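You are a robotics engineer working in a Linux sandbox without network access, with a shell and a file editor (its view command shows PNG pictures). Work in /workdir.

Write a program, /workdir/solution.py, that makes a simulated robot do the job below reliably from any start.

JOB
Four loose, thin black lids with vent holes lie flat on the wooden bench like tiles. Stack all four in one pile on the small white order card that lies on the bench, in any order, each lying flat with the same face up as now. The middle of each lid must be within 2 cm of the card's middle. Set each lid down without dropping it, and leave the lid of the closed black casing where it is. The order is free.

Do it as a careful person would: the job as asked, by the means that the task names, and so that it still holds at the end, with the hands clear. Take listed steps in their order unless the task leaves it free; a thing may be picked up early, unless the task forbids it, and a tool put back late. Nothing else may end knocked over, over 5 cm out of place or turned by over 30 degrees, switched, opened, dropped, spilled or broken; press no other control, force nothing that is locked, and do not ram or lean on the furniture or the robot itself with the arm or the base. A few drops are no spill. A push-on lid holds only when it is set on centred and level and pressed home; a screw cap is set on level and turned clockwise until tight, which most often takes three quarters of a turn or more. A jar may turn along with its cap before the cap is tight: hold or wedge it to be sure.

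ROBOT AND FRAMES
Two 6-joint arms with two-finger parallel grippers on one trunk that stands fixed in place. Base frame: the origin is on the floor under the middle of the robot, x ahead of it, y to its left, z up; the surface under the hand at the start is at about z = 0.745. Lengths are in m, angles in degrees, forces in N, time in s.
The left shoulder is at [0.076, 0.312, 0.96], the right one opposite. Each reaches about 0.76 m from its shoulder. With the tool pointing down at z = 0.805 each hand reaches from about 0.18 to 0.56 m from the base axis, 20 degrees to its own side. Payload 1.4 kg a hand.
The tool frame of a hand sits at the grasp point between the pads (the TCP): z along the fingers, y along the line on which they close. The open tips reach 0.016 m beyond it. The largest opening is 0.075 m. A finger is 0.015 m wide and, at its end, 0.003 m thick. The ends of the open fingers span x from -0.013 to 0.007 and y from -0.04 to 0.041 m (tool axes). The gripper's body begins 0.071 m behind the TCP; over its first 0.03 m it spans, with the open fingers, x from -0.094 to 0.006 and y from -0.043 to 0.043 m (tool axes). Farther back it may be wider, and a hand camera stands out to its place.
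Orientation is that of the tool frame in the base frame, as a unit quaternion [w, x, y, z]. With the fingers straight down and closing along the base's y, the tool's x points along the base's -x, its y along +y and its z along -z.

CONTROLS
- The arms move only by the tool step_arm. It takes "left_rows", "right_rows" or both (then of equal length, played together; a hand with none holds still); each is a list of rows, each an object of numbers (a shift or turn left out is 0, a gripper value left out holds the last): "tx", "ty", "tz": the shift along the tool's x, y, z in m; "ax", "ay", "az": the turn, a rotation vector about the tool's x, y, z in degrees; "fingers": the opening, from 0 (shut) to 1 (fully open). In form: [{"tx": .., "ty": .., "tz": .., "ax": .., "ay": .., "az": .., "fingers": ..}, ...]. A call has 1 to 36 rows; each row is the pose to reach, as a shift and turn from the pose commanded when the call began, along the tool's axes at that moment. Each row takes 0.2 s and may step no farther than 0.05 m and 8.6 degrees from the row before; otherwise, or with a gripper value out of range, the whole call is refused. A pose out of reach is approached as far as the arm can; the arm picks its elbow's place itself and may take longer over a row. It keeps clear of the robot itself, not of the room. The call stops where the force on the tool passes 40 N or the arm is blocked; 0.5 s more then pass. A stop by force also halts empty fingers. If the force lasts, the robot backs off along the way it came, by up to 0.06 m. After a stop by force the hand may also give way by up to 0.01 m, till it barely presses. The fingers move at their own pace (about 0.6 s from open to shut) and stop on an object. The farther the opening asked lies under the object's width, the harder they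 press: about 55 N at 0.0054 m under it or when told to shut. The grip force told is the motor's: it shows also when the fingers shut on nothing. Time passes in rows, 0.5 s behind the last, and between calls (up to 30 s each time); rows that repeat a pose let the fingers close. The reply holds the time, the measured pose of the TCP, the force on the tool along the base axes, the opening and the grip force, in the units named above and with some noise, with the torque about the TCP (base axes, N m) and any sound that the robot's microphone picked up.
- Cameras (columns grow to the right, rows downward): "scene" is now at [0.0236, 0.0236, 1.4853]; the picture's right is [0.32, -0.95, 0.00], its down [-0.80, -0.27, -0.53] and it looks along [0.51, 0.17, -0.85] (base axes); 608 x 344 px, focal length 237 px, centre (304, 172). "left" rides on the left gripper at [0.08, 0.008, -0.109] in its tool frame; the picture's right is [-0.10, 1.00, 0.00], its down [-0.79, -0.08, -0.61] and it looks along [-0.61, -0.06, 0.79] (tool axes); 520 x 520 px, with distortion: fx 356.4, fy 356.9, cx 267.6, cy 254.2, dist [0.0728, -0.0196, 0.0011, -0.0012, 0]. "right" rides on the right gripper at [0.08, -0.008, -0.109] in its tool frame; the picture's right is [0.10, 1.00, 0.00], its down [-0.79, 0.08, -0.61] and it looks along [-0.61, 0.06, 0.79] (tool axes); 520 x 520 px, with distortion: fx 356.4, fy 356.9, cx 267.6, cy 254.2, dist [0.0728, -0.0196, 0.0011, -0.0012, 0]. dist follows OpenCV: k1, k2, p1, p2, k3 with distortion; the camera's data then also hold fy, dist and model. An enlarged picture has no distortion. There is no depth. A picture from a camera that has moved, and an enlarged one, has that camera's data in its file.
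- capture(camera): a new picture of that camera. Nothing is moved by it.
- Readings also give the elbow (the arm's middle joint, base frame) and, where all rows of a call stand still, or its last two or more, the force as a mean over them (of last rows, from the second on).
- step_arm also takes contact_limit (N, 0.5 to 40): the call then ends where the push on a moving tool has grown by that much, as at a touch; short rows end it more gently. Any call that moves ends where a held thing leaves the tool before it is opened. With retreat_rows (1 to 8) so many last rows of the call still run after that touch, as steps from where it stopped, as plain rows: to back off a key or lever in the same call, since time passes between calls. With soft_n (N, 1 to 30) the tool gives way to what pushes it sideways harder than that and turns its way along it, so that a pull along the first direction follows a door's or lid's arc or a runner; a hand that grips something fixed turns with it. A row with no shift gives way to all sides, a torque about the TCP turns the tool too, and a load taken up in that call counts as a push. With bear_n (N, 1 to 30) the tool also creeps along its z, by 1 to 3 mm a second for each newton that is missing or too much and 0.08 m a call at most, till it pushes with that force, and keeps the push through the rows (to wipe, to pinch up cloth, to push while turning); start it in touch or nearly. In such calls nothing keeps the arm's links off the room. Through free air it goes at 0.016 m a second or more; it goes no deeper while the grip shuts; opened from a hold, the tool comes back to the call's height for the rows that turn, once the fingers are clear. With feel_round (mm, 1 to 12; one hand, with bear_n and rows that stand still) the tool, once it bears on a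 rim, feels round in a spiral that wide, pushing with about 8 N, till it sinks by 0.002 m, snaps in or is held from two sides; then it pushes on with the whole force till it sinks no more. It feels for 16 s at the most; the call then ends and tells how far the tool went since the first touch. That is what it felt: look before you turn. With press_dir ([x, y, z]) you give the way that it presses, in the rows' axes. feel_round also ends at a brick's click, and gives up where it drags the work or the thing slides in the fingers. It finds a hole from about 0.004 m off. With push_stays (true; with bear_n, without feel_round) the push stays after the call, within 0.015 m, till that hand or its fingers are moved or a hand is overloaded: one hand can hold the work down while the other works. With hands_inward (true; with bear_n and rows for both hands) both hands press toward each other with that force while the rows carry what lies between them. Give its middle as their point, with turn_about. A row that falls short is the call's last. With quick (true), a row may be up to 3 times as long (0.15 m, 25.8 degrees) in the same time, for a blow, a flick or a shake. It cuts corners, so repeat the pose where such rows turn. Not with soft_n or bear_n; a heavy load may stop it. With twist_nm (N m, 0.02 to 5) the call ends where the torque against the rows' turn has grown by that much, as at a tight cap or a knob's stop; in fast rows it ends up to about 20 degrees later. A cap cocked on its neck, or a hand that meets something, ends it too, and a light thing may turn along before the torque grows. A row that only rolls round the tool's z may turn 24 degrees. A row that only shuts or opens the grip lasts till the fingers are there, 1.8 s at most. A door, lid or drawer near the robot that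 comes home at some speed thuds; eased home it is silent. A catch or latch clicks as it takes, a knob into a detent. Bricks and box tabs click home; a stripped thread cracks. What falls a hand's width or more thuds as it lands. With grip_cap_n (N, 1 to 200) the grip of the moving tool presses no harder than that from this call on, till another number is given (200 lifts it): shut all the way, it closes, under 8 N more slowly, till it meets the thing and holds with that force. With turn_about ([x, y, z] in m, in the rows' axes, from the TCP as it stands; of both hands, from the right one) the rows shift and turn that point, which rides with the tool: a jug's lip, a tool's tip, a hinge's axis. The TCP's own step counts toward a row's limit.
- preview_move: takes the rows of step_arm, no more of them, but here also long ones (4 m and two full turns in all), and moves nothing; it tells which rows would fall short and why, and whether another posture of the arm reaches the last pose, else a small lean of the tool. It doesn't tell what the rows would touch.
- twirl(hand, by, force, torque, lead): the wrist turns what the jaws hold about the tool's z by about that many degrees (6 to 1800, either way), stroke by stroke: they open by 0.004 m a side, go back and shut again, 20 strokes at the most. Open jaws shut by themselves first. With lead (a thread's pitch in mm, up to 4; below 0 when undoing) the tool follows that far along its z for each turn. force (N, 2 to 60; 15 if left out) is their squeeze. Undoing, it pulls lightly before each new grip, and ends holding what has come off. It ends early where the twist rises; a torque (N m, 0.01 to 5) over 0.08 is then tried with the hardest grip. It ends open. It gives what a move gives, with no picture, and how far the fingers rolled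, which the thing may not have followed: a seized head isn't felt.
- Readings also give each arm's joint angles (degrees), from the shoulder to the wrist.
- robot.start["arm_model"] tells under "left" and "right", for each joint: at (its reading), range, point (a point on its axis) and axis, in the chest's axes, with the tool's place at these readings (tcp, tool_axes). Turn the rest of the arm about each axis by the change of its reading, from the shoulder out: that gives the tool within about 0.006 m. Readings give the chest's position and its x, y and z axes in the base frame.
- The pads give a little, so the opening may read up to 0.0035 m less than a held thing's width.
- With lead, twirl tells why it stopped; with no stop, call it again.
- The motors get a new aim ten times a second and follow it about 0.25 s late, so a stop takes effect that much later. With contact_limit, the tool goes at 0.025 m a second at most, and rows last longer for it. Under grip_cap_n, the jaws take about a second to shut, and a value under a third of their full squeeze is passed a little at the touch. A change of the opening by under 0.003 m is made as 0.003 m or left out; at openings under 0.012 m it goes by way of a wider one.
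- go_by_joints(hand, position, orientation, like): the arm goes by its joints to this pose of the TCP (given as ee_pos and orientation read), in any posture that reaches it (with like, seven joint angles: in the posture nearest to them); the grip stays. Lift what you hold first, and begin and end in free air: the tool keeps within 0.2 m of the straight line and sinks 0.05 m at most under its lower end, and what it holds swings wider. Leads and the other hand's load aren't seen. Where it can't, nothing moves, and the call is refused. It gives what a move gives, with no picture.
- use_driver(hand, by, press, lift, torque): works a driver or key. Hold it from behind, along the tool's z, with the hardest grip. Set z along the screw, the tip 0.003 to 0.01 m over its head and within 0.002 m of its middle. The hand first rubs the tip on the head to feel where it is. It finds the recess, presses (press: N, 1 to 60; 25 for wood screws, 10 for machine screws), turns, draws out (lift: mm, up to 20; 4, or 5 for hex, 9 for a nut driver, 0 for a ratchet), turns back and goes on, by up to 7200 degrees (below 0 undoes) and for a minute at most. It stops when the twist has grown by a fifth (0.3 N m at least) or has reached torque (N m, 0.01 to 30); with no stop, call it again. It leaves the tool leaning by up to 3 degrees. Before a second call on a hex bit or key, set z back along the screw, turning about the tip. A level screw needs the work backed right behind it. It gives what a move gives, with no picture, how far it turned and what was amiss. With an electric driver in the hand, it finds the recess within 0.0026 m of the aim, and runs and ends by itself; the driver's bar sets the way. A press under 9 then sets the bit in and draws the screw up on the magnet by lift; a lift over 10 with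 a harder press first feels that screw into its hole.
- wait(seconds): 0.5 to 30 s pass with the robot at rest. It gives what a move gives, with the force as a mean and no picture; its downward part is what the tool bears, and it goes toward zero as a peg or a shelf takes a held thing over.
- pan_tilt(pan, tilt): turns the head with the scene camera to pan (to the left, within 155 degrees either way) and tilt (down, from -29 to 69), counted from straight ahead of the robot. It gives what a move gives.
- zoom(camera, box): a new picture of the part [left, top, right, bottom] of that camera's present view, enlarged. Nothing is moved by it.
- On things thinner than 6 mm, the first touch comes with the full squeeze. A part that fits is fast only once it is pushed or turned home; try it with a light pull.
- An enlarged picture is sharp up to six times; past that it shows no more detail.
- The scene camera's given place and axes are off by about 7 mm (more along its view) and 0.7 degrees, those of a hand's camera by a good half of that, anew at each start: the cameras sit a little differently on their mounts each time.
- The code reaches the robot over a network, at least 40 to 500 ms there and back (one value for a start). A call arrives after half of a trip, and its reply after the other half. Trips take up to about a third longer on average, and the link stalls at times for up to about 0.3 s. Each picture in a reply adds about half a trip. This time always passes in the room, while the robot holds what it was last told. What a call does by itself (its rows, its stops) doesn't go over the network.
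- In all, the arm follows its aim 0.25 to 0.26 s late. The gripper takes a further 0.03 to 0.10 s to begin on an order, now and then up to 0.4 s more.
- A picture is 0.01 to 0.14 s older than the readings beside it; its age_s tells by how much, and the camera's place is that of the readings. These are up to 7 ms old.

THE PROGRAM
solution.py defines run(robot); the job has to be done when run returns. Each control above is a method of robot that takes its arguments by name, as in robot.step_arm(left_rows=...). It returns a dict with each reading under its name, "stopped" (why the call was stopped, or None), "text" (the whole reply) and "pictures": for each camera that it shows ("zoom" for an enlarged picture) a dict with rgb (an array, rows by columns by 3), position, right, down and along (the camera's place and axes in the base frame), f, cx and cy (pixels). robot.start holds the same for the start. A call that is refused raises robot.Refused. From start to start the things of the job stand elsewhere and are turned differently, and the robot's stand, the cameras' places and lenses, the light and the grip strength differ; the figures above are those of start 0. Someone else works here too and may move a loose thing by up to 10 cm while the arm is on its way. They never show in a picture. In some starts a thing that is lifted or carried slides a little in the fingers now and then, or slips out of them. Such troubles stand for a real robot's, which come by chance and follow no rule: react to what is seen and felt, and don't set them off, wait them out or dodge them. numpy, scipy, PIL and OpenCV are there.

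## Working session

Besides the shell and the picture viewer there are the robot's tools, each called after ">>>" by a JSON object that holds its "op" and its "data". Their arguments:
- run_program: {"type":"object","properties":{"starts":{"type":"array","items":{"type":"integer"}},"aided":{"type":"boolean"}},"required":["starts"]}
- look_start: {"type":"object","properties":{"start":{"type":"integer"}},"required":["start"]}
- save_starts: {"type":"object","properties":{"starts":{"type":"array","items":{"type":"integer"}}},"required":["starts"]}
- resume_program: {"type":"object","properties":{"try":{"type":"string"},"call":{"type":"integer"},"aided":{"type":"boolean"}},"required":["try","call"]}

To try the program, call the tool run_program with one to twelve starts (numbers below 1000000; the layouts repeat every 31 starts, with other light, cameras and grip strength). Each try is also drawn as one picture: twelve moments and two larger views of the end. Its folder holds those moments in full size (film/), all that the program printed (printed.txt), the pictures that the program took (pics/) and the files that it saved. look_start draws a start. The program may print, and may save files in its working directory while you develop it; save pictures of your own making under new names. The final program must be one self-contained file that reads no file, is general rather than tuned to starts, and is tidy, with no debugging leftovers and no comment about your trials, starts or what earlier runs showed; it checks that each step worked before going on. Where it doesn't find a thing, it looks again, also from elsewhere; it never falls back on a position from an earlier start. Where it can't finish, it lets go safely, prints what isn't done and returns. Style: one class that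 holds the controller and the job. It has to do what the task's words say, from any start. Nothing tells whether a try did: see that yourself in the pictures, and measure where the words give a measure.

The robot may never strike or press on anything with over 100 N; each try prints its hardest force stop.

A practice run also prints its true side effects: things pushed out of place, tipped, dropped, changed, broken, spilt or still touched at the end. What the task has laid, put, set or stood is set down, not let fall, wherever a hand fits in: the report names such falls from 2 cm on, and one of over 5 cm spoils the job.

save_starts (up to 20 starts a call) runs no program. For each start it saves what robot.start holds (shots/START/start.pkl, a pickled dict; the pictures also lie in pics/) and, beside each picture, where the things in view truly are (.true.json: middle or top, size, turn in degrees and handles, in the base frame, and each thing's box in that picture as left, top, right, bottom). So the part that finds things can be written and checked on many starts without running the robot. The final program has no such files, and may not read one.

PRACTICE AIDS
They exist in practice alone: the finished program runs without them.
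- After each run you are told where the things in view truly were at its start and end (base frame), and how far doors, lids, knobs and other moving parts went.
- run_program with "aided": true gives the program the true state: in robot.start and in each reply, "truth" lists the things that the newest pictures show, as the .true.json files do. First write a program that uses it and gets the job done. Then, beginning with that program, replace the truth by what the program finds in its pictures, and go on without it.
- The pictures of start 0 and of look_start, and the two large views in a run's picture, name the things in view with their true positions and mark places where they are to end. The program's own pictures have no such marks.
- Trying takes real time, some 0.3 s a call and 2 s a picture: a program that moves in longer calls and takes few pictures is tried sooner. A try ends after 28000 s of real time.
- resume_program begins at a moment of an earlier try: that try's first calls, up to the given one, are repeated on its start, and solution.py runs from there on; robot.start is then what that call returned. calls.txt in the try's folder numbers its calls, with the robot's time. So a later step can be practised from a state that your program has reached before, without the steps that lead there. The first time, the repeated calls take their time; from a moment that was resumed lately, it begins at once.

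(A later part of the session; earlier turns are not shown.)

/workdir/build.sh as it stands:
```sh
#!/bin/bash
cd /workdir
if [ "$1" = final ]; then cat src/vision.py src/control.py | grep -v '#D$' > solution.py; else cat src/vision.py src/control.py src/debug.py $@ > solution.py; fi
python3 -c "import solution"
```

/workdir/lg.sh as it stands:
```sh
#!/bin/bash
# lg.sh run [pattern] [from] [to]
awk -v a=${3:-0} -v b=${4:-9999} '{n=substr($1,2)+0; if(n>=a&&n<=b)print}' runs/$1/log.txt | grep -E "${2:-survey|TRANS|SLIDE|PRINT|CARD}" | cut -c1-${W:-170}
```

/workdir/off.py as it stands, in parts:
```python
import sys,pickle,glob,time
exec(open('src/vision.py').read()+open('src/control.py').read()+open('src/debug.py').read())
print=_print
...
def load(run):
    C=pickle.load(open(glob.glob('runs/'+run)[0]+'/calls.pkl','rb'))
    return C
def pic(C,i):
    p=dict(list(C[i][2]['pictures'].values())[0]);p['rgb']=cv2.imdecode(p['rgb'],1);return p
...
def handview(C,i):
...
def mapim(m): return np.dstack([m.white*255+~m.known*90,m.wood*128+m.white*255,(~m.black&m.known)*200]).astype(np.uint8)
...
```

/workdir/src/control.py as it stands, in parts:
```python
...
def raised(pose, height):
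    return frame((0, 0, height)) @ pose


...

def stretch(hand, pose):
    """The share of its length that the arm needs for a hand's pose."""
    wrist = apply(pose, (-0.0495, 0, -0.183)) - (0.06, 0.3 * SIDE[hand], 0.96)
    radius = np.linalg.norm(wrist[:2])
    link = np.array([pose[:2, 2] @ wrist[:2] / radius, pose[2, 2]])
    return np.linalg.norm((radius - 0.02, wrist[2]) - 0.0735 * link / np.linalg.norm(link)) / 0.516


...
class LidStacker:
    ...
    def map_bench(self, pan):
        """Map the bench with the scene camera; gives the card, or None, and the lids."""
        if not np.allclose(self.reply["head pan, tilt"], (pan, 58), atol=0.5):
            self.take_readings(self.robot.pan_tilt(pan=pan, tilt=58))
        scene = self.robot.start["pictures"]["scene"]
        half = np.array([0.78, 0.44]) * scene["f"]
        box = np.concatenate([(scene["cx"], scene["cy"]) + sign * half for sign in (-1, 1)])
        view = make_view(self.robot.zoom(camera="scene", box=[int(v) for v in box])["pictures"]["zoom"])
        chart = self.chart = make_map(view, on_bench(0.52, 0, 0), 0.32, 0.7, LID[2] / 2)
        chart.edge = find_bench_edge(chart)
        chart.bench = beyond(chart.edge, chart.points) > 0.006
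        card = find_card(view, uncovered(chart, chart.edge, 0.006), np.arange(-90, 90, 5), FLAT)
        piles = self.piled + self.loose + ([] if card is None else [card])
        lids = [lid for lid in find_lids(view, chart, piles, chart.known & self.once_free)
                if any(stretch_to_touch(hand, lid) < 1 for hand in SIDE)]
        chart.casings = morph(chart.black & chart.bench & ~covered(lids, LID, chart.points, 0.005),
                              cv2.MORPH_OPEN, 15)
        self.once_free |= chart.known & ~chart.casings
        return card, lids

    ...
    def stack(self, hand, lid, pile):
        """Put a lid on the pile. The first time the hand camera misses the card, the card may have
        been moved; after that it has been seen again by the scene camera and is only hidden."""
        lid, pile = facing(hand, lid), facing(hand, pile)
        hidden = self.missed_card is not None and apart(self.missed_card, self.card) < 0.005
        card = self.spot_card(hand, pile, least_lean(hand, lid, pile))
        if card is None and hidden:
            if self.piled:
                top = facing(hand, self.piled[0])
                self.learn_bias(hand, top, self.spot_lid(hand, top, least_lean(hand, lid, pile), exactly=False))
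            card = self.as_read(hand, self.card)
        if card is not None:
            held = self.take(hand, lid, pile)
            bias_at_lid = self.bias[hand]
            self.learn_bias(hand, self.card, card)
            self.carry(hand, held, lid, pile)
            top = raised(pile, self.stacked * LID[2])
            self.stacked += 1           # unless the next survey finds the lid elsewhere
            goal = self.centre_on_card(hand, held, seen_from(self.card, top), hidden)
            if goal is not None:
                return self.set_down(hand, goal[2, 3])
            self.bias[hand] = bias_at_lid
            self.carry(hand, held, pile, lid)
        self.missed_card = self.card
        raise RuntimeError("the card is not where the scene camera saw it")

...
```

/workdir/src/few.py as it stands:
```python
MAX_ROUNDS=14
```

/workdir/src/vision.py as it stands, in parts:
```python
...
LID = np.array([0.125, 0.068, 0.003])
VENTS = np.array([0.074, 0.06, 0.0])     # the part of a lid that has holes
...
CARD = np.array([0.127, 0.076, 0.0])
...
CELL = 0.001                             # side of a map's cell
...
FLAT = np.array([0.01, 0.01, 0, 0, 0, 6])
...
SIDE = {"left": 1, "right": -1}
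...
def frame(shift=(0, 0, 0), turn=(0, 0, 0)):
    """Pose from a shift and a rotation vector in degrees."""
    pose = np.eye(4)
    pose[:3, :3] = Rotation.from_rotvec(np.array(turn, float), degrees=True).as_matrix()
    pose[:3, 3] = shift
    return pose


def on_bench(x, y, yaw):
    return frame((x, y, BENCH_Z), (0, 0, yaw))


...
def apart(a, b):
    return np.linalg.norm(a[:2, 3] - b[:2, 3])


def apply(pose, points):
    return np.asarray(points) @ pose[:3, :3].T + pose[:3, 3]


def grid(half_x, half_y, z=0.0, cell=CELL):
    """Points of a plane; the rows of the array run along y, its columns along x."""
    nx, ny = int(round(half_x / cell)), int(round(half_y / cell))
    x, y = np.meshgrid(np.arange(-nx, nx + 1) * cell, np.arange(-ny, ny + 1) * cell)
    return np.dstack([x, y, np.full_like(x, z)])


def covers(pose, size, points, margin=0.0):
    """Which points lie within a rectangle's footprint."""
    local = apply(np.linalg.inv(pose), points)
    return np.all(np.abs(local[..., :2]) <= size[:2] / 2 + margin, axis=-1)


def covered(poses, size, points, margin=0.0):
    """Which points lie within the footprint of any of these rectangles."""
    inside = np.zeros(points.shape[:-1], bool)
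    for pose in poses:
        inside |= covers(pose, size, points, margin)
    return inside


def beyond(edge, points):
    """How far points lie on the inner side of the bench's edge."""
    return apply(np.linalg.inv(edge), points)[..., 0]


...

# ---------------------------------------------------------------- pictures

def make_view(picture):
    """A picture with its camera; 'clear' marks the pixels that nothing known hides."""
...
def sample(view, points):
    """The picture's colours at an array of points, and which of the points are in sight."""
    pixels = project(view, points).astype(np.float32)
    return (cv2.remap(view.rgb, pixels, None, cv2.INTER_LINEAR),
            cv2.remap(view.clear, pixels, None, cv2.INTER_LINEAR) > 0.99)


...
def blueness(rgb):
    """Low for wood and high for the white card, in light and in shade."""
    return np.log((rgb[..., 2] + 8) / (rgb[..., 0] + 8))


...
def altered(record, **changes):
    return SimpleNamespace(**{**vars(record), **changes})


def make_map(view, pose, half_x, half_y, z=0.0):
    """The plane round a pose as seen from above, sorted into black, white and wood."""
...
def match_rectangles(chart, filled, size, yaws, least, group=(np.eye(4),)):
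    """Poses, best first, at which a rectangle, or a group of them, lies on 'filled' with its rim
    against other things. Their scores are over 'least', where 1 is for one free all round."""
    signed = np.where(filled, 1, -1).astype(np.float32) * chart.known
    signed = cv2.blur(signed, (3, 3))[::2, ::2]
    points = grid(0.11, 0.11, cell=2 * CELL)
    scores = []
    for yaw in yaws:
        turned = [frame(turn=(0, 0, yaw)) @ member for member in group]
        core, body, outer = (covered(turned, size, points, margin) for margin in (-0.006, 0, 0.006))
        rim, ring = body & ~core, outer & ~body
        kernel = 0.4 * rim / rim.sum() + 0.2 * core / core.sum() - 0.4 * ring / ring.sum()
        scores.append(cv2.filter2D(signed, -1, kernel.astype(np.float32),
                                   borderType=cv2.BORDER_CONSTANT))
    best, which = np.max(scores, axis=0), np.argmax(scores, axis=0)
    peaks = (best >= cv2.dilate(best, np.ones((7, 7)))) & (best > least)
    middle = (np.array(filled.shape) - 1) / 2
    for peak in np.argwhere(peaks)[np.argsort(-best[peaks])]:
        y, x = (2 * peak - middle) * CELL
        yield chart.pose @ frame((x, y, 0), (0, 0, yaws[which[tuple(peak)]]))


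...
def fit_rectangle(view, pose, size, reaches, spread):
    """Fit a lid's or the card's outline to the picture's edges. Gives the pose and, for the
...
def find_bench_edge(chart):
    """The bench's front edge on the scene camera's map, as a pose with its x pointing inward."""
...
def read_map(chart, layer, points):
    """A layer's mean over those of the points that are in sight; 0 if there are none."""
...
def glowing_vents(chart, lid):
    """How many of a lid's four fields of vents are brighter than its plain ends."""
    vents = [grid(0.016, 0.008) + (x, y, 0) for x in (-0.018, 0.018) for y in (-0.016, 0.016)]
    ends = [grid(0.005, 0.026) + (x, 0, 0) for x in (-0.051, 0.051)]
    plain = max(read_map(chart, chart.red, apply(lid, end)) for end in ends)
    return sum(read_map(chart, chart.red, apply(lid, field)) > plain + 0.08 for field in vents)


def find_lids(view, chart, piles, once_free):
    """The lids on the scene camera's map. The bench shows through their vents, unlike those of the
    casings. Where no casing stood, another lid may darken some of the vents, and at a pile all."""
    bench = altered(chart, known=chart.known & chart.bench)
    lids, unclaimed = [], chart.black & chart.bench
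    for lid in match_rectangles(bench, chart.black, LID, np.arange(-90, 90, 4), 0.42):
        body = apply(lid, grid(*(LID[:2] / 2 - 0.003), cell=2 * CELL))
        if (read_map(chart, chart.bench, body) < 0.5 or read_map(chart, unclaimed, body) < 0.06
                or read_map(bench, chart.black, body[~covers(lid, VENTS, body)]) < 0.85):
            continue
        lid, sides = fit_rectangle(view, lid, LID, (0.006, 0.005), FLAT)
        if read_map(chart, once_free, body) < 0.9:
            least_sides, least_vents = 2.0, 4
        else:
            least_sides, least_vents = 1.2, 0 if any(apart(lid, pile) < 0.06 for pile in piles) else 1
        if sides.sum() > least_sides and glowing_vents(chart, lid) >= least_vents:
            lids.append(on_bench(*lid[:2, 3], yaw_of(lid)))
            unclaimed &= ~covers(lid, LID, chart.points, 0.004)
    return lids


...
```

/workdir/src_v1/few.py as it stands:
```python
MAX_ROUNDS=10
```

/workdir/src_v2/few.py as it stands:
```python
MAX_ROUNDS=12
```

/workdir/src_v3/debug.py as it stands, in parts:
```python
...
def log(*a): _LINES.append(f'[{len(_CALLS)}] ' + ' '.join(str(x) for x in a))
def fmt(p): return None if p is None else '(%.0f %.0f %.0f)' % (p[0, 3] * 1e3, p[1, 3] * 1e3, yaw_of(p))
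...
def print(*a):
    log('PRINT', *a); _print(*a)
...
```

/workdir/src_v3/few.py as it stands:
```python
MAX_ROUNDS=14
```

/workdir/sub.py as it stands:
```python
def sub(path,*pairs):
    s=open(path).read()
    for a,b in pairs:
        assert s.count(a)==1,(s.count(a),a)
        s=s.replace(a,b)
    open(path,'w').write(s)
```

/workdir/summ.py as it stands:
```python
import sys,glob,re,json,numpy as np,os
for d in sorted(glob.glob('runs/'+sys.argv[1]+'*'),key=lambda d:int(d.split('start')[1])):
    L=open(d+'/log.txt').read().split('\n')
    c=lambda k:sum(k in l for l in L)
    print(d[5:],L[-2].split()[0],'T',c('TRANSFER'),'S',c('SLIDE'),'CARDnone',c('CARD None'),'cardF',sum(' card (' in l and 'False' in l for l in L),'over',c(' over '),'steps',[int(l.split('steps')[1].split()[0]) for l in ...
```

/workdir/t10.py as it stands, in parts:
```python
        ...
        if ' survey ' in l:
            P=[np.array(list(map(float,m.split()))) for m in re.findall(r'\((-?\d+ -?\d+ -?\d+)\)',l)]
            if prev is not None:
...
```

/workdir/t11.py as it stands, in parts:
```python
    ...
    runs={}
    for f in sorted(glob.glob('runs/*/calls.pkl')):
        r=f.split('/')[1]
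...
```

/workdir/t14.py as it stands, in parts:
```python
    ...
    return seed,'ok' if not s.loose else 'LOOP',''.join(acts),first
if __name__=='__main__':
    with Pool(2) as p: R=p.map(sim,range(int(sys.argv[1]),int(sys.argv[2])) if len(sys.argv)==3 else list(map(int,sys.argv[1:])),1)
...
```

```bash
cd /workdir && n=$(grep -n 'TRANSFER' runs/018_start133/log.txt | sed -n 3p | cut -d: -f1); sed -n "$n,\$p" runs/018_start133/log.txt | sed -n '/CONTACT/,/w 0.075/p' | head -22 | cut -c1-120; echo; ./lg.sh 018_start128 'refit|CONTACT' 27 70 | sed 's/.*hand//' | head -18
```

```text
[125] CONTACT left lean 2 steps 5 (-2.5 1.3 0.9 | 0.2 0.3 -0.0)
[126]    . l 155.7 at (515.3 247.9 744.1 | -0.5 -5.6 0.6) lag [ 1.4 -0.1 11.4] F [-5.9, 0.2, 4.0] w 0.0664 56.7  
[127] refit (-0.2 0.7 0.1 | 0.2 0.0 -0.0) [1.   1.   0.66 0.54] hand (-5.5 0.0 1.4 | -0.2 -1.7 -0.0)
[128]    . l 157.6 at (511.1 248.6 768.0 | -0.3 -4.4 0.6) lag [-2.8  0.6 35.3] F [0.1, -0.4, -2.9] w 0.0664 56.2  
[129]    . l 162.3 at (445.0 -3.2 780.2 | -3.3 -4.1 18.4) lag [ -70.2 -251.1    2.3] F [-6.6, 3.1, 0.2] w 0.0664 56.4  
[130] held (0.5 0.0 -0.0 | 0.0 0.4 0.0) [0.   1.   0.24 0.12]
[130] card (-1.9 0.9 -1.4 | 0.0 -0.0 -0.0) [0.41 0.   0.28 0.33] True
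[130] over (4.0 -2.6 24.4 | -0.2 0.2 -0.3)
[131]    . l 163.6 at (440.6 -2.2 768.5 | -3.0 -3.8 18.8) lag [-3.   2.5 -8.4] F [-0.7, 1.4, 1.3] w 0.0664 56.1  
[132] card (-0.2 0.2 -0.0 | -0.0 0.0 -0.0) [0.47 0.   0.2  0.32] True
[132] over (-0.2 0.0 12.9 | 0.2 0.5 0.1)
[133]    . l 165.3 at (442.8 -5.1 762.1 | -3.5 -4.4 18.8) lag [ 2.4 -0.9 -5.6] F [0.5, 1.1, 0.6] w 0.0664 56.0  
[134]    . l 166.7 at (442.2 -4.7 755.7 | -3.3 -4.3 18.8) lag [ 1.9 -0.5  0. ] F [0.1, 0.3, 2.3] w 0.0664 56.2  
[135]    . l 167.6 at (443.2 -5.7 755.7 | -3.6 -4.4 18.8) lag [ 2.8 -1.4  6.8] F [1.0, -2.0, 1.6] w 0.0664 55.8  
[136]    . l 168.6 at (444.3 -6.7 755.9 | -3.8 -4.6 18.8) lag [ 4.  -2.5 10. ] F [0.9, -0.8, 10.7] w 0.0664 56.5  
[137]    . l 169.7 at (445.3 -6.9 756.5 | -4.0 -4.7 18.8) lag [ 5.  -2.6 13.6] F [-5.1, 4.0, 0.1] w 0.0664 56.4  
[138]    . l 171.1 at (446.6 -7.9 757.2 | -4.5 -5.0 18.9) lag [ 2.2 -1.2  4.3] F [4.3, -3.4, 1.3] w 0.0751 0.2  
[160] CONTACT right lean 6 steps 4 (0.4 0.0 0.5 | 0.1 0.0 0.2)
[161]    . r 201.7 at (499.5 -354.3 745.6 | -0.6 -8.5 -3.0) lag [ 3.7 -1.2 10.2] F [-2.9, -0.7, 4.5] w 0.0664 56.0  
[162] refit (0.1 -0.7 -0.2 | -0.1 0.0 -0.2) [0.29 1.   0.56 0.69] hand (-2.3 0.2 1.0 | -0.2 -6.1 0.0)
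[163]    . r 203.5 at (495.2 -353.6 772.5 | -0.5 -7.2 -2.9) lag [-0.7 -0.5 37.2] F [0.2, 0.0, -2.3] w 0.0664 56.6  
[164]    . r 210.1 at (447.0 25.2 780.7 | 4.1 -10.4 15.0) lag [-52.6 379.3  -1.3] F [-5.3, -5.3, -0.2] w 0.0664 56.4  

 (4.1 -4.1 37.7 | -1.2 -29.0 0.2)
 (1.9 -2.3 24.5 | -0.8 -28.2 -0.3)
 (-1.1 -0.8 13.8 | -0.5 -27.6 -0.3)
 (-2.0 0.4 7.8 | -0.5 -28.0 -0.1)
 (-4.1 2.8 2.0 | 0.2 -27.5 -0.1)
 (-4.2 2.8 2.1 | 0.3 -27.6 0.1)
 (-4.4 2.8 2.2 | 0.6 -27.6 0.3)
 (-6.1 0.1 6.0 | 0.5 -27.6 0.1)
 (-3.6 -1.6 6.7 | 0.1 -28.1 0.1)
 (-1.6 -2.5 7.3 | -0.1 -28.5 -0.1)
 (-2.5 -1.9 6.6 | -0.2 -28.4 -0.1)
 (-4.4 -0.5 5.6 | -0.0 -27.9 -0.1)
 (-1.4 -1.2 7.3 | -0.1 -28.4 0.0)
 (-0.4 -1.0 7.1 | -0.3 -28.6 0.1)
 (-2.3 -0.1 2.1 | -0.0 -28.0 0.1)
 (-2.3 -0.1 2.1 | 0.0 -28.1 0.1)
[63] CONTACT left lean 28 steps 14 (0.7 -0.1 0.4 | 0.0 -0.1 0.1)
 (-2.1 0.0 1.9 | 0.2 -28.7 0.1)
```

```bash
cd /workdir && cat > t16.py <<'E'
import glob,re,numpy as np,sys
np.set_printoptions(precision=1,suppress=True)
D=[]
for f in sorted(sum([glob.glob('runs/'+a+'*/log.txt') for a in sys.argv[1:]],[])):
    last=None;ov=None
    for l in open(f):
        m=re.search(r'\. ([lr]) \S+ at \((\S+) (\S+) (\S+) .*lag \[(.*?)\].* w (\S+)',l)
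        if m:
            p=np.array(list(map(float,m.group(2,3,4))));w=float(m.group(6));lag=np.array(list(map(float,m.group(5).split())))
            if ov is not None and w>.072:
                r=p[:2]-(60,300 if m.group(1)=='l' else -300);r/=np.linalg.norm(r);t=np.array([-r[1],r[0]])
                d=(p-ov[0])[:2];D.append((d@r,d@t,ov[1][2],np.hypot(*ov[1][:2]),ov[0][2]-p[2],ov[2][:2]@r,ov[2][2]));ov=None
            last=p;ll=lag
        m=re.search(r' over \((\S+) (\S+) (\S+)',l)
        if m: ov=(last,np.array(list(map(float,m.groups()))),ll)
        if 'PRINT' in l: ov=None
D=np.array(D);print(len(D),'radial,tang,overz,overxy,sink,lagr,lagz');print(np.percentile(D,[0,5,25,50,75,95,100],axis=0))
E
python3 t16.py 012 013 016 018
```

```text
155 radial,tang,overz,overxy,sink,lagr,lagz
[[ -5.9  -1.5   4.6   0.1   0.3 -12.8 -13.6]
 [ -0.   -0.9   7.6   0.3   6.5  -3.7  -9.1]
 [  1.4  -0.4  10.1   0.9   9.7  -1.7  -5.3]
 [  2.5  -0.1  11.3   1.3  11.   -0.3  -1.7]
 [  4.7   0.4  12.7   1.8  12.6   0.8   0. ]
 [  7.4   1.   13.7   2.8  14.1   2.3   1.9]
 [ 11.7   9.1  13.9   4.9  17.    4.6   5.8]]
```

```bash
cd /workdir && python3 - <<'E'
from sub import sub
sub('src/control.py',
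('''def stretch(hand, pose):''','''def from_shoulder(hand, point):
    return np.asarray(point) - (0.06, 0.3 * SIDE[hand], 0.96)


def stretch(hand, pose):'''),
("wrist = apply(pose, (-0.0495, 0, -0.183)) - (0.06, 0.3 * SIDE[hand], 0.96)","wrist = from_shoulder(hand, apply(pose, (-0.0495, 0, -0.183)))"),
('''            top = raised(pile, self.stacked * LID[2])
''','''            outward = from_shoulder(hand, pile[:3, 3]) * (1, 1, 0)      # the way a sinking hand drifts
            top = frame(-0.003 * outward / np.linalg.norm(outward)) @ raised(pile, self.stacked * LID[2])
'''))
E
cat > t17.py <<'E'
exec(open('off.py').read())
import re
def log(*a): pass
runs={}
for f in sorted(glob.glob('runs/*/calls.pkl')):
    r=f.split('/')[1]
    if r[:3]>='009': runs[r.split('start')[1]]=r
S=[];H=[]
for s,run in runs.items():
    L=open(f'runs/{run}/log.txt').read().split('\n');C=load(run)
    l=[x for x in L if ' survey ' in x][0];i=int(l[1:l.index(']')])
    P=[on_bench(*(np.array(list(map(float,m.split())))*(1e-3,1e-3,1))) for m in re.findall(r'\((-?\d+ -?\d+ -?\d+)\)',l)]
    def stats(v,pose,hx,hy,card):
        pts=apply(pose,grid(hx,hy,cell=.003));rgb,known=sample(v,pts)
        grey,blue=rgb.mean(2),blueness(rgb);lit=known&(grey>.6*np.percentile(grey[known],90))
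        wb=np.percentile(blue[lit],30);wg=np.median(grey[lit&(blue<=wb+.05)])
        c=covers(card,CARD,pts,-.004)&known;ring=covers(card,CARD,pts,.015)&~covers(card,CARD,pts,.004)&known&(grey>.42*wg)
        return wg,np.percentile(blue[c],15)-wb,np.percentile(blue[ring],85)-wb,np.percentile(grey[c],15)/wg,pts,grey
    v=make_view(pic(C,i));*o,pts,grey=stats(v,on_bench(.52,0,0),.32,.7,P[0])
    S.append((int(s),*o,max(np.percentile(grey[covers(p,LID,pts,-.004)&~covers(p,VENTS,pts,.003)],80) for p in P[1:5])/o[0]))
    l=[x for x in L if 'CARD (' in x]
    if l and run[:3] not in('009','010','016'):
        l=l[0];i=int(l[1:l.index(']')]);q=np.array(list(map(float,re.search(r'\((.*)\)',l).group(1).replace('|','').split())))
        try: v,at=handview(C,i)
        except Exception: continue
        card=P[0]@frame(q[:3]*1e-3,q[3:]);H.append((int(s),*stats(v,card,.12,.12,card)[:4]))
for n,A in (('scene',S),('hand',H)):
    A=np.array(A);print(n,len(A),'woodgrey, card blue, ring blue, card grey, lid grey')
    print(np.percentile(A[:,1:],[0,2,10,50,90,98,100],axis=0));print(A[A[:,1:].argmin(0),0],A[A[:,1:].argmax(0),0])
E
time python3 t17.py
```

```text
scene 81 woodgrey, card blue, ring blue, card grey, lid grey
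[[ 90.83   0.29   0.02   1.27   0.16]
 [113.64   0.3    0.02   1.29   0.17]
 [118.82   0.32   0.03   1.32   0.18]
 [132.32   0.35   0.07   1.47   0.2 ]
 [153.79   0.38   0.1    1.57   0.22]
 [161.5    0.39   0.12   1.62   0.23]
 [186.24   0.4    0.14   1.63   0.24]]
[81. 77. 35. 14. 12.] [15. 68. 11. 68. 36.]
hand 54 woodgrey, card blue, ring blue, card grey, lid grey
[[104.43   0.3    0.02   1.19]
 [128.19   0.31   0.03   1.21]
 [131.57   0.32   0.04   1.29]
 [145.88   0.35   0.07   1.35]
 [157.23   0.38   0.21   1.42]
 [171.59   0.39   0.25   1.42]
 [171.84   0.4    0.25   1.43]]
[35. 72. 95. 74.] [ 42. 133.  43.  71.]
real	0m7.187s
user	0m5.979s
sys	0m1.033s
```

```bash
cd /workdir && cp -r src src_v4 && bash build.sh src/few.py
```

```text
(no output)
```

>>> {"op": "run_program", "data": {"starts": [124,125,126,129,130,131,132,135,137,138,139,141]}}

```text
start 124: the program ran to its end; ended at 204 s after 158 calls; force stops 0; side effects: none; picture: runs/019_start124/film.png
truly, at the start (base frame, m): vented lid middle [0.53, 0.279, 0.747], turned -89.0 degrees; job card middle [0.442, 0.065, 0.745], turned -19.0 degrees; vented lid middle [0.497, 0.189, 0.747], turned -89.0 degrees; vented lid middle [0.369, -0.07, 0.747], turned -89.0 degrees; vented lid middle [0.389, -0.243, 0.747], turned -89.0 degrees
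truly, at the end (base frame, m): vented lid middle [0.445, 0.062, 0.754], turned -68.0 degrees; job card middle [0.442, 0.065, 0.745], turned -19.0 degrees; vented lid middle [0.444, 0.062, 0.747], turned -69.0 degrees; vented lid middle [0.441, 0.065, 0.75], turned -69.0 degrees; vented lid middle [0.437, 0.062, 0.757], turned -68.0 degrees; parts scale tare button middle [0.566, 0.654, 0.764], slid to -0.0 (shut 0.0, open 0.002)
truly, parts that move: parts scale tare button slides from 0 (shut) to 2 (open) mm: -0 at the start, -0 to -0 on the way, -0 at the end; top tool cabinet drawer slides from 0 (shut) to 335 (open) mm: 0 at the start, 0 to 0 on the way, 0 at the end; press power switch turns from -12 (shut) to 12 (open) degrees: -12 at the start, -12 to -12 on the way, -12 at the end
All four lids are stacked on the card.

start 125: the program ran to its end; ended at 199 s after 155 calls; force stops 0; side effects: none; picture: runs/019_start125/film.png
truly, at the start (base frame, m): vented lid middle [0.444, 0.189, 0.747], turned -90.0 degrees; job card middle [0.443, 0.003, 0.745], turned 0.0 degrees; vented lid middle [0.425, 0.082, 0.747], turned -90.0 degrees; vented lid middle [0.38, -0.113, 0.747], turned -90.0 degrees; vented lid middle [0.374, -0.215, 0.747], turned -90.0 degrees; small casing middle [0.654, 0.132, 0.768], turned -86.0 degrees; small casing middle [0.663, 0.032, 0.768], turned -99.0 degrees; prepared casing middle [0.655, 0.287, 0.768], turned 3.0 degrees
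truly, at the end (base frame, m): vented lid middle [0.44, 0.0, 0.754], turned -128.0 degrees; job card middle [0.443, 0.003, 0.745], turned 0.0 degrees; vented lid middle [0.443, 0.004, 0.747], turned -127.0 degrees; vented lid middle [0.439, 0.002, 0.75], turned -127.0 degrees; vented lid middle [0.442, 0.003, 0.757], turned -128.0 degrees; parts scale tare button middle [0.561, 0.622, 0.764], slid to -0.0 (shut 0.0, open 0.002)
truly, parts that move: parts scale tare button slides from 0 (shut) to 2 (open) mm: -0 at the start, -0 to -0 on the way, -0 at the end; top tool cabinet drawer slides from 0 (shut) to 335 (open) mm: 0 at the start, 0 to 0 on the way, 0 at the end; press power switch turns from -12 (shut) to 12 (open) degrees: -12 at the start, -12 to -12 on the way, -12 at the end
All four lids are stacked on the card.

start 126: the program ran to its end; ended at 220 s after 161 calls; force stops 0; side effects: none; picture: runs/019_start126/film.png
truly, at the start (base frame, m): vented lid middle [0.388, 0.278, 0.747], turned -89.0 degrees; job card middle [0.449, -0.005, 0.745], turned -98.0 degrees; vented lid middle [0.422, 0.097, 0.747], turned -89.0 degrees; vented lid middle [0.36, -0.223, 0.747], turned -89.0 degrees; vented lid middle [0.369, -0.314, 0.747], turned -89.0 degrees; rough large casing middle [0.677, -0.328, 0.785], turned 94.0 degrees; small casing middle [0.668, 0.042, 0.768], turned -98.0 degrees; small casing middle [0.656, 0.142, 0.768], turned -85.0 degrees
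truly, at the end (base frame, m): vented lid middle [0.446, -0.006, 0.754], turned -81.0 degrees; job card middle [0.449, -0.005, 0.745], turned -97.0 degrees; vented lid middle [0.445, -0.002, 0.747], turned -82.0 degrees; vented lid middle [0.446, -0.004, 0.75], turned -82.0 degrees; vented lid middle [0.446, -0.008, 0.757], turned -81.0 degrees; parts scale tare button middle [0.55, 0.63, 0.764], slid to -0.0 (shut 0.0, open 0.002)
truly, parts that move: parts scale tare button slides from 0 (shut) to 2 (open) mm: -0 at the start, -0 to -0 on the way, -0 at the end; top tool cabinet drawer slides from 0 (shut) to 335 (open) mm: 0 at the start, 0 to 0 on the way, 0 at the end; press power switch turns from -12 (shut) to 12 (open) degrees: -12 at the start, -12 to -12 on the way, -12 at the end; first brass insert of the right prepared casing slides from 0 (shut) to 5 (open) mm: 0 at the start, 0 to 0 on the way, 0 at the end; second tool cabinet drawer slides from 0 (shut) to 335 (open) mm: 0 at the start, 0 to 0 on the way, 0 at the end
All four lids are stacked on the card.

start 129: the program ran to its end; ended at 211 s after 157 calls; force stops 0; side effects: none; picture: runs/019_start129/film.png
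truly, at the start (base frame, m): vented lid middle [0.51, 0.271, 0.747], turned -85.0 degrees; job card middle [0.442, 0.028, 0.745], turned 125.0 degrees; vented lid middle [0.412, 0.154, 0.747], turned -85.0 degrees; vented lid middle [0.454, -0.193, 0.747], turned -85.0 degrees; vented lid middle [0.531, -0.365, 0.747], turned -85.0 degrees; prepared casing middle [0.69, 0.478, 0.768], turned 3.0 degrees; parts scale middle [0.664, 0.717, 0.754], turned -85.0 degrees; top tool cabinet drawer middle [0.497, 0.517, 0.525], slid to 0.0 (shut 0.0, open 0.335); prepared casing middle [0.708, 0.329, 0.768], turned 8.0 degrees
truly, at the end (base frame, m): vented lid middle [0.44, 0.028, 0.754], turned -89.0 degrees; job card middle [0.442, 0.028, 0.745], turned 125.0 degrees; vented lid middle [0.438, 0.028, 0.747], turned -89.0 degrees; vented lid middle [0.439, 0.026, 0.75], turned -89.0 degrees; vented lid middle [0.438, 0.026, 0.757], turned -88.0 degrees
truly, parts that move: top tool cabinet drawer slides from 0 (shut) to 335 (open) mm: 0 at the start, 0 to 0 on the way, 0 at the end; parts scale tare button slides from 0 (shut) to 2 (open) mm: -0 at the start, -0 to -0 on the way, -0 at the end; press power switch turns from -12 (shut) to 12 (open) degrees: -12 at the start, -12 to -12 on the way, -12 at the end
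All four lids are stacked on the card.

start 130: the program ran to its end; ended at 198 s after 155 calls; force stops 0; side effects: none; picture: runs/019_start130/film.png
truly, at the start (base frame, m): vented lid middle [0.473, 0.336, 0.747], turned -86.0 degrees; job card middle [0.424, 0.092, 0.745], turned 178.0 degrees; vented lid middle [0.438, 0.214, 0.747], turned -86.0 degrees; vented lid middle [0.369, -0.134, 0.747], turned -86.0 degrees; vented lid middle [0.413, -0.32, 0.747], turned -86.0 degrees; small casing middle [0.653, 0.233, 0.768], turned -82.0 degrees; small casing middle [0.67, 0.134, 0.768], turned -95.0 degrees; prepared casing middle [0.643, 0.388, 0.768], turned 7.0 degrees; rough large casing middle [0.695, -0.236, 0.785], turned 97.0 degrees
truly, at the end (base frame, m): vented lid middle [0.419, 0.094, 0.754], turned -59.0 degrees; job card middle [0.424, 0.092, 0.745], turned 178.0 degrees; vented lid middle [0.42, 0.094, 0.747], turned -58.0 degrees; vented lid middle [0.424, 0.093, 0.75], turned -58.0 degrees; vented lid middle [0.421, 0.091, 0.757], turned -58.0 degrees
truly, parts that move: top tool cabinet drawer slides from 0 (shut) to 335 (open) mm: 0 at the start, 0 to 0 on the way, 0 at the end; press power switch turns from -12 (shut) to 12 (open) degrees: -12 at the start, -12 to -12 on the way, -12 at the end
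All four lids are stacked on the card.

start 131: the program ran to its end; ended at 207 s after 163 calls; force stops 0; side effects: none; picture: runs/019_start131/film.png
truly, at the start (base frame, m): vented lid middle [0.515, 0.289, 0.747], turned -90.0 degrees; job card middle [0.416, 0.03, 0.745], turned 158.0 degrees; vented lid middle [0.526, 0.176, 0.747], turned -90.0 degrees; vented lid middle [0.427, -0.179, 0.747], turned -90.0 degrees; vented lid middle [0.411, -0.282, 0.747], turned -90.0 degrees; prepared casing middle [0.7, 0.461, 0.768], turned -2.0 degrees; top tool cabinet drawer middle [0.511, 0.516, 0.525], slid to 0.0 (shut 0.0, open 0.335); parts scale middle [0.695, 0.701, 0.754], turned -90.0 degrees
truly, at the end (base frame, m): vented lid middle [0.412, 0.031, 0.754], turned -77.0 degrees; job card middle [0.416, 0.03, 0.745], turned 158.0 degrees; vented lid middle [0.415, 0.031, 0.747], turned -78.0 degrees; vented lid middle [0.411, 0.026, 0.75], turned -77.0 degrees; vented lid middle [0.414, 0.03, 0.757], turned -79.0 degrees
truly, parts that move: top tool cabinet drawer slides from 0 (shut) to 335 (open) mm: 0 at the start, 0 to 0 on the way, 0 at the end; parts scale tare button slides from 0 (shut) to 2 (open) mm: -0 at the start, -0 to -0 on the way, -0 at the end; press power switch turns from -12 (shut) to 12 (open) degrees: -12 at the start, -12 to -12 on the way, -12 at the end; second tool cabinet drawer slides from 0 (shut) to 335 (open) mm: 0 at the start, 0 to 0 on the way, 0 at the end
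All four lids are stacked on the card.

start 132: the program ran to its end; ended at 225 s after 175 calls; force stops 0; side effects: none; picture: runs/019_start132/film.png
truly, at the start (base frame, m): vented lid middle [0.413, 0.224, 0.747], turned -91.0 degrees; job card middle [0.467, -0.006, 0.745], turned -102.0 degrees; vented lid middle [0.389, 0.155, 0.747], turned -91.0 degrees; vented lid middle [0.388, -0.195, 0.747], turned -91.0 degrees; vented lid middle [0.376, -0.414, 0.747], turned -91.0 degrees
truly, at the end (base frame, m): vented lid middle [0.464, -0.006, 0.757], turned -91.0 degrees; job card middle [0.467, -0.005, 0.745], turned -102.0 degrees; vented lid middle [0.464, -0.009, 0.754], turned -90.0 degrees; vented lid middle [0.461, -0.009, 0.747], turned -90.0 degrees; vented lid middle [0.463, -0.007, 0.75], turned -90.0 degrees
truly, parts that move: parts scale tare button slides from 0 (shut) to 2 (open) mm: -0 at the start, -0 to -0 on the way, -0 at the end; top tool cabinet drawer slides from 0 (shut) to 335 (open) mm: 0 at the start, 0 to 0 on the way, 0 at the end; press power switch turns from -12 (shut) to 12 (open) degrees: -12 at the start, -12 to -12 on the way, -12 at the end
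All four lids are stacked on the card.

start 135: the program ran to its end; ended at 206 s after 162 calls; force stops 0; side effects: none; picture: runs/019_start135/film.png
truly, at the start (base frame, m): vented lid middle [0.461, 0.234, 0.747], turned -94.0 degrees; job card middle [0.354, 0.026, 0.745], turned 81.0 degrees; vented lid middle [0.48, 0.092, 0.747], turned -94.0 degrees; vented lid middle [0.393, -0.16, 0.747], turned -94.0 degrees; vented lid middle [0.352, -0.308, 0.747], turned -94.0 degrees; rough large casing middle [0.66, -0.341, 0.785], turned 89.0 degrees; small casing middle [0.684, 0.029, 0.768], turned -103.0 degrees
truly, at the end (base frame, m): vented lid middle [0.352, 0.027, 0.754], turned -91.0 degrees; job card middle [0.354, 0.026, 0.745], turned 81.0 degrees; vented lid middle [0.356, 0.024, 0.747], turned -90.0 degrees; vented lid middle [0.353, 0.022, 0.75], turned -90.0 degrees; vented lid middle [0.353, 0.025, 0.757], turned -90.0 degrees
truly, parts that move: parts scale tare button slides from 0 (shut) to 2 (open) mm: -0 at the start, -0 to -0 on the way, -0 at the end; top tool cabinet drawer slides from 0 (shut) to 335 (open) mm: 0 at the start, 0 to 0 on the way, 0 at the end; press power switch turns from -12 (shut) to 12 (open) degrees: -12 at the start, -12 to -12 on the way, -12 at the end
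Not done: only 3 of the four lids are known to be stacked on the card.

start 137: the program ran to its end; ended at 247 s after 182 calls; force stops 0; side effects: none; picture: runs/019_start137/film.png
truly, at the start (base frame, m): vented lid middle [0.525, 0.255, 0.747], turned -91.0 degrees; job card middle [0.458, 0.015, 0.745], turned -89.0 degrees; vented lid middle [0.515, 0.181, 0.747], turned -91.0 degrees; vented lid middle [0.425, -0.198, 0.747], turned -91.0 degrees; vented lid middle [0.385, -0.386, 0.747], turned -91.0 degrees; parts scale tare button middle [0.62, 0.638, 0.764], slid to -0.0 (shut 0.0, open 0.002); rough large casing middle [0.704, -0.325, 0.785], turned 92.0 degrees; prepared casing middle [0.706, 0.45, 0.768], turned -3.0 degrees; small casing middle [0.711, 0.045, 0.768], turned -100.0 degrees; parts scale middle [0.707, 0.691, 0.754], turned -91.0 degrees; top tool cabinet drawer middle [0.519, 0.51, 0.525], slid to 0.0 (shut 0.0, open 0.335)
truly, at the end (base frame, m): vented lid middle [0.456, 0.016, 0.757], turned -86.0 degrees; job card middle [0.458, 0.015, 0.745], turned -89.0 degrees; vented lid middle [0.455, 0.017, 0.754], turned -86.0 degrees; vented lid middle [0.457, 0.02, 0.747], turned -89.0 degrees; vented lid middle [0.455, 0.014, 0.75], turned -87.0 degrees
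truly, parts that move: parts scale tare button slides from 0 (shut) to 2 (open) mm: -0 at the start, -0 to -0 on the way, -0 at the end; top tool cabinet drawer slides from 0 (shut) to 335 (open) mm: 0 at the start, 0 to 0 on the way, 0 at the end; press power switch turns from -12 (shut) to 12 (open) degrees: -12 at the start, -12 to -12 on the way, -12 at the end
All four lids are stacked on the card.

start 138: the program ran to its end; ended at 198 s after 161 calls; force stops 0; side effects: none; picture: runs/019_start138/film.png
truly, at the start (base frame, m): vented lid middle [0.497, 0.176, 0.747], turned -96.0 degrees; job card middle [0.463, -0.068, 0.745], turned -125.0 degrees; vented lid middle [0.483, 0.049, 0.747], turned -96.0 degrees; vented lid middle [0.394, -0.187, 0.747], turned -96.0 degrees; vented lid middle [0.385, -0.42, 0.747], turned -96.0 degrees; rough large casing middle [0.673, -0.392, 0.785], turned 87.0 degrees; small casing middle [0.707, -0.024, 0.768], turned -105.0 degrees
truly, at the end (base frame, m): vented lid middle [0.461, -0.066, 0.754], turned -99.0 degrees; job card middle [0.463, -0.068, 0.745], turned -125.0 degrees; vented lid middle [0.461, -0.066, 0.747], turned -99.0 degrees; vented lid middle [0.459, -0.067, 0.75], turned -99.0 degrees; vented lid middle [0.461, -0.067, 0.757], turned -98.0 degrees
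truly, parts that move: parts scale tare button slides from 0 (shut) to 2 (open) mm: -0 at the start, -0 to -0 on the way, -0 at the end; top tool cabinet drawer slides from 0 (shut) to 335 (open) mm: 0 at the start, 0 to 0 on the way, 0 at the end; press power switch turns from -12 (shut) to 12 (open) degrees: -12 at the start, -12 to -12 on the way, -12 at the end
All four lids are stacked on the card.

start 139: the program ran to its end; ended at 209 s after 159 calls; force stops 0; side effects: none; picture: runs/019_start139/film.png
truly, at the start (base frame, m): vented lid middle [0.549, 0.26, 0.747], turned -96.0 degrees; job card middle [0.45, -0.05, 0.745], turned 126.0 degrees; vented lid middle [0.507, 0.065, 0.747], turned -96.0 degrees; vented lid middle [0.46, -0.197, 0.747], turned -96.0 degrees; vented lid middle [0.331, -0.447, 0.747], turned -96.0 degrees; parts scale tare button middle [0.629, 0.569, 0.764], slid to -0.0 (shut 0.0, open 0.002); prepared casing middle [0.701, 0.376, 0.768], turned -8.0 degrees; rough large casing middle [0.642, -0.397, 0.785], turned 87.0 degrees; first brass insert of the left prepared casing middle [0.728, 0.413, 0.76], slid to 0.0 (shut 0.0, open 0.005); small casing middle [0.676, -0.028, 0.768], turned -105.0 degrees; parts scale middle [0.72, 0.616, 0.754], turned -96.0 degrees; top tool cabinet drawer middle [0.519, 0.45, 0.525], slid to 0.0 (shut 0.0, open 0.335); prepared casing middle [0.691, 0.227, 0.768], turned -3.0 degrees
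truly, at the end (base frame, m): vented lid middle [0.449, -0.05, 0.754], turned -91.0 degrees; job card middle [0.45, -0.05, 0.745], turned 126.0 degrees; vented lid middle [0.447, -0.05, 0.747], turned -90.0 degrees; vented lid middle [0.447, -0.051, 0.75], turned -91.0 degrees; vented lid middle [0.447, -0.05, 0.757], turned -92.0 degrees
truly, parts that move: parts scale tare button slides from 0 (shut) to 2 (open) mm: -0 at the start, -0 to -0 on the way, -0 at the end; first brass insert of the left prepared casing slides from 0 (shut) to 5 (open) mm: 0 at the start, 0 to 0 on the way, 0 at the end; top tool cabinet drawer slides from 0 (shut) to 335 (open) mm: 0 at the start, 0 to 0 on the way, 0 at the end; press power switch turns from -12 (shut) to 12 (open) degrees: -12 at the start, -12 to -12 on the way, -12 at the end; second tool cabinet drawer slides from 0 (shut) to 335 (open) mm: 0 at the start, 0 to 0 on the way, 0 at the end
All four lids are stacked on the card.

start 141: the program ran to its end; ended at 212 s after 159 calls; force stops 0; side effects: none; picture: runs/019_start141/film.png
truly, at the start (base frame, m): vented lid middle [0.492, 0.291, 0.747], turned -91.0 degrees; job card middle [0.367, 0.07, 0.745], turned 147.0 degrees; vented lid middle [0.368, 0.18, 0.747], turned -91.0 degrees; vented lid middle [0.457, -0.139, 0.747], turned -91.0 degrees; vented lid middle [0.353, -0.287, 0.747], turned -91.0 degrees; rough large casing middle [0.665, -0.311, 0.785], turned 92.0 degrees; prepared casing middle [0.661, 0.465, 0.768], turned -3.0 degrees; small casing middle [0.669, 0.06, 0.768], turned -100.0 degrees; parts scale middle [0.659, 0.705, 0.754], turned -91.0 degrees; top tool cabinet drawer middle [0.473,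 0.523, 0.525], slid to 0.0 (shut 0.0, open 0.335); prepared casing middle [0.663, 0.315, 0.768], turned 2.0 degrees
truly, at the end (base frame, m): vented lid middle [0.369, 0.069, 0.754], turned -86.0 degrees; job card middle [0.367, 0.07, 0.745], turned 147.0 degrees; vented lid middle [0.363, 0.072, 0.747], turned -87.0 degrees; vented lid middle [0.363, 0.067, 0.75], turned -86.0 degrees; vented lid middle [0.365, 0.069, 0.757], turned -85.0 degrees; parts scale tare button middle [0.572, 0.651, 0.764], slid to -0.0 (shut 0.0, open 0.002)
truly, parts that move: top tool cabinet drawer slides from 0 (shut) to 335 (open) mm: 0 at the start, 0 to 0 on the way, 0 at the end; parts scale tare button slides from 0 (shut) to 2 (open) mm: -0 at the start, -0 to -0 on the way, -0 at the end; press power switch turns from -12 (shut) to 12 (open) degrees: -12 at the start, -12 to -12 on the way, -12 at the end; second tool cabinet drawer slides from 0 (shut) to 335 (open) mm: 0 at the start, 0 to 0 on the way, 0 at the end
All four lids are stacked on the card.
```

```bash
cd /workdir && python3 summ.py 019 | cut -c1-170
```

```text
019_start124 [158] T 4 S 0 CARDnone 0 cardF 0 over 9 steps [4, 5, 4, 4] lean [2, 2, 2, 18] []
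019_start125 [155] T 4 S 0 CARDnone 0 cardF 0 over 9 steps [4, 4, 5, 4] lean [4, 2, 4, 2] []
019_start126 [161] T 4 S 0 CARDnone 0 cardF 0 over 12 steps [4, 4, 4, 5] lean [8, 6, 8, 6] []
019_start129 [157] T 4 S 0 CARDnone 0 cardF 0 over 12 steps [5, 4, 4, 3] lean [2, 8, 2, 6] []
019_start130 [155] T 4 S 0 CARDnone 0 cardF 0 over 11 steps [4, 5, 3, 5] lean [2, 16, 2, 16] []
019_start131 [163] T 4 S 0 CARDnone 0 cardF 0 over 10 steps [3, 9, 4, 6] lean [6, 8, 2, 8] []
019_start132 [175] T 4 S 1 CARDnone 0 cardF 0 over 13 steps [4, 4, 4, 4] lean [10, 10, 12, 12] []
019_start135 [162] T 4 S 0 CARDnone 0 cardF 0 over 11 steps [4, 6, 4, 4] lean [2, 2, 2, 2] ['Not done: only 3 of the four lids are kn']
019_start137 [182] T 4 S 1 CARDnone 0 cardF 0 over 11 steps [4, 5, 6, 4] lean [10, 10, 8, 8] []
019_start138 [161] T 4 S 0 CARDnone 0 cardF 0 over 11 steps [5, 4, 5, 4] lean [20, 2, 20, 2] []
019_start139 [159] T 4 S 0 CARDnone 0 cardF 0 over 9 steps [5, 5, 4, 4] lean [12, 2, 12, 2] []
019_start141 [159] T 4 S 0 CARDnone 0 cardF 0 over 11 steps [4, 5, 6, 4] lean [2, 4, 2, 4] []
```

```bash
cd /workdir && ./lg.sh 019_start135 'survey|TRANS|PRINT' | tr -d "'"; python3 - <<'E'
import glob,re
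for f in sorted(glob.glob('/workdir/runs/01[2389]*/log.txt')):
    l=[x for x in open(f) if ' survey ' in x][0]
    n=l.count('(')-1
    if n!=4: print(f,l)
E
```

```text
[4] survey 0 (357 35 81) [(396 -152 -4), (356 -300 -4), (464 245 -4), (484 102 -4)]
[8] TRANSFER left (484 102 -4) (357 35 0)
[41] survey 0 (357 36 81) [(396 -152 -4), (464 245 -4), (356 -300 -4)]
[45] TRANSFER right (396 -152 -4) (357 36 0)
[83] survey 0 (357 36 81) [(464 245 -4), (356 -300 -4), (359 33 -0)]
[85] TRANSFER left (464 245 -4) (357 36 -0)
[119] survey 0 (357 36 81) [(356 -300 -4), (359 31 -0)]
[121] TRANSFER right (356 -300 -4) (357 36 -0)
[156] survey 0 (357 36 81) [(362 32 0)]
[158] survey 20 (354 35 81) [(359 31 0)]
[160] survey -20 (360 35 81) [(365 32 -0)]
[162] survey 0 (357 36 81) [(362 33 0)]
[162] PRINT Not done: only 3 of the four lids are known to be stacked on the card.
/workdir/runs/013_start68/log.txt [4] survey 0 (413 88 -2) ['(407 -325 5)', '(460 332 4)', '(426 210 4)', '(361 -139 4)', '(808 505 -87)']

/workdir/runs/019_start132/log.txt [4] survey 0 (464 -3 77) ['(384 -191 -2)', '(370 -409 -2)', '(412 226 -2)']
```

```bash
cd /workdir && cat > t7.py <<'E'
exec(open('off.py').read())
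ims=[]
for r in sys.argv[1:]:
    r,i,x,y=r.split(':');i=int(i);c=on_bench(float(x),float(y),0)
    C=load(r)
    v=make_view(pic(C,i));m=make_map(v,on_bench(.52,0,0),.32,.7,.0015);m.edge=find_bench_edge(m);m.bench=beyond(m.edge,m.points)>.006
    b=altered(m,known=m.known&m.bench)
    for lid in match_rectangles(b,m.black,LID,np.arange(-90,90,4),.35):
        if apart(lid,c)<.1:
            body=apply(lid, grid(*(LID[:2] / 2 - 0.003), cell=2 * CELL))
            l2,sides=fit_rectangle(v, lid, LID, (0.006, 0.005), FLAT)
            print(r,fmt(lid),'bench %.2f body %.2f'%(read_map(m,m.bench,body),read_map(b,m.black,body[~covers(lid,VENTS,body)])),fmt(l2),sides,glowing_vents(m,l2))
    u=np.round((c[:2,3]-(.2,-.7))*1000).astype(int);sl=np.s_[u[1]-110:u[1]+110,u[0]-110:u[0]+110]
    ims+=[sample(v,m.points)[0][...,::-1].astype(np.uint8)[sl],mapim(m)[sl]]
cv2.imwrite('pics/a.png',np.hstack(ims))
E
python3 t7.py 019_start135:41:.357:.035 019_start132:4:.39:.18
```

```text
019_start135 (358 34 -2) bench 0.84 body 0.92 (359 33 -0) [0.   1.   0.93 0.9 ] 4
019_start132 (412 224 -2) bench 1.00 body 0.98 (412 226 -2) [1.   0.94 0.86 1.  ] 4
019_start132 (386 158 -2) bench 0.93 body 0.99 (387 158 -2) [0.06 1.   0.98 0.88] 4
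```

View /workdir/pics/a.png

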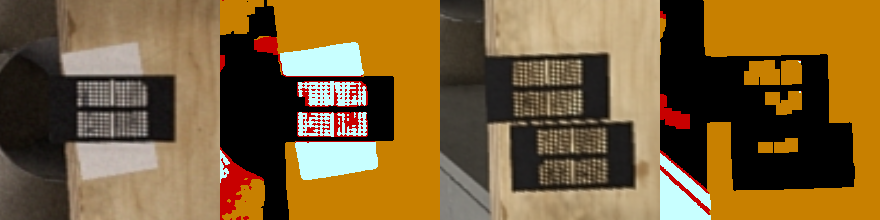

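```bash
cd /workdir && python3 - <<'E'
from sub import sub
sub('src/vision.py',
('''        rim, ring = body & ~core, outer & ~body
        kernel = 0.4 * rim / rim.sum() + 0.2 * core / core.sum() - 0.4 * ring / ring.sum()
''','''        rim, ring, ends = body & ~core, outer & ~body, core & ~covered(turned, VENTS, points)
        kernel = 0.4 * rim / rim.sum() + 0.2 * ends / max(ends.sum(), 1) - 0.4 * ring / ring.sum()
'''),
("np.arange(-90, 90, 4), 0.42)","np.arange(-90, 90, 4), 0.36)"))
E
cat > t18.py <<'E'
# replay all surveys and compare with the logged ones
exec(open('off.py').read())
import re
from multiprocessing import Pool
def log(*a): pass
def work(run):
    cv2.setNumThreads(1)
    C=load(run);out=[];n=0
    class R:
        start={'pictures':{'scene':C[0][2]['pictures']['scene']}}
        def zoom(s,**k): return {'pictures':{'zoom':pic(C,s.i)}}
    s=LidStacker.__new__(LidStacker);s.robot=R();s.once_free=False;s.piled=[];s.loose=[];s.reply={'head pan, tilt':(0,58)}
    for l in open(f'runs/{run}/log.txt'):
        if ' survey ' not in l: continue
        n+=1
        if n>9: break
        s.robot.i=int(l[1:l.index(']')])
        P=[on_bench(*(np.array(list(map(float,m.split())))*(1e-3,1e-3,1))) for m in re.findall(r'\((-?\d+ -?\d+ -?\d+)\)',l)]
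        oc=None if 'None' in l else P.pop(0)
        card,lids=s.map_bench(0);s.loose=lids
        new=[fmt(a) for a in lids if all(apart(a,b)>.011 for b in P)];lost=[fmt(b) for b in P if all(apart(a,b)>.011 for a in lids)]
        cd=(card is None)!=(oc is None) or card is not None and apart(card,oc)>.003
        if new or lost or cd: out.append(f'{run}:{s.robot.i} new {new} lost {lost} '+(f'card {fmt(oc)} -> {fmt(card)}' if cd else ''))
    return out
if __name__=='__main__':
    runs=[f.split('/')[1] for a in sys.argv[1:] for f in sorted(glob.glob(f'runs/{a}*/calls.pkl'))]
    with Pool(2) as p:
        for o in p.imap(work,runs):
            for l in o: print(l,flush=True)
E
time OMP_NUM_THREADS=1 timeout 575 python3 t18.py 019 013 014 015 | tr -d "'"
```

```text
019_start132:4 new [(387 158 -2)] lost [] 
019_start132:46 new [(387 158 -1)] lost [] 
019_start132:82 new [(387 158 -1)] lost [] 
019_start135:41 new [(359 33 -0)] lost [] 
013_start68:4 new [] lost [(808 505 -87)] 
013_start68:44 new [] lost [(808 505 -87), (806 528 -86), (762 525 -85)] 
013_start68:87 new [] lost [(807 505 -87), (762 525 -85), (788 555 4)] 
013_start68:121 new [] lost [(806 528 -86), (807 505 -87), (762 525 -85)] 
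013_start68:156 new [] lost [(806 528 -86), (807 505 -86), (762 525 -85)] 
013_start68:157 new [] lost [(806 528 -86), (762 525 -85), (807 505 -87)] 
013_start68:158 new [] lost [(806 528 -86), (808 505 -87), (762 525 -85)] 
013_start68:159 new [] lost [(806 528 -86), (762 525 -85), (808 505 -86)] 
013_start68:160 new [] lost [(808 505 -86), (762 525 -85), (788 555 4)] 
013_start72:118 new [(449 26 -46)] lost [(453 13 -45)] 
real	4m9.663s
user	8m2.860s
sys	0m5.359s
```

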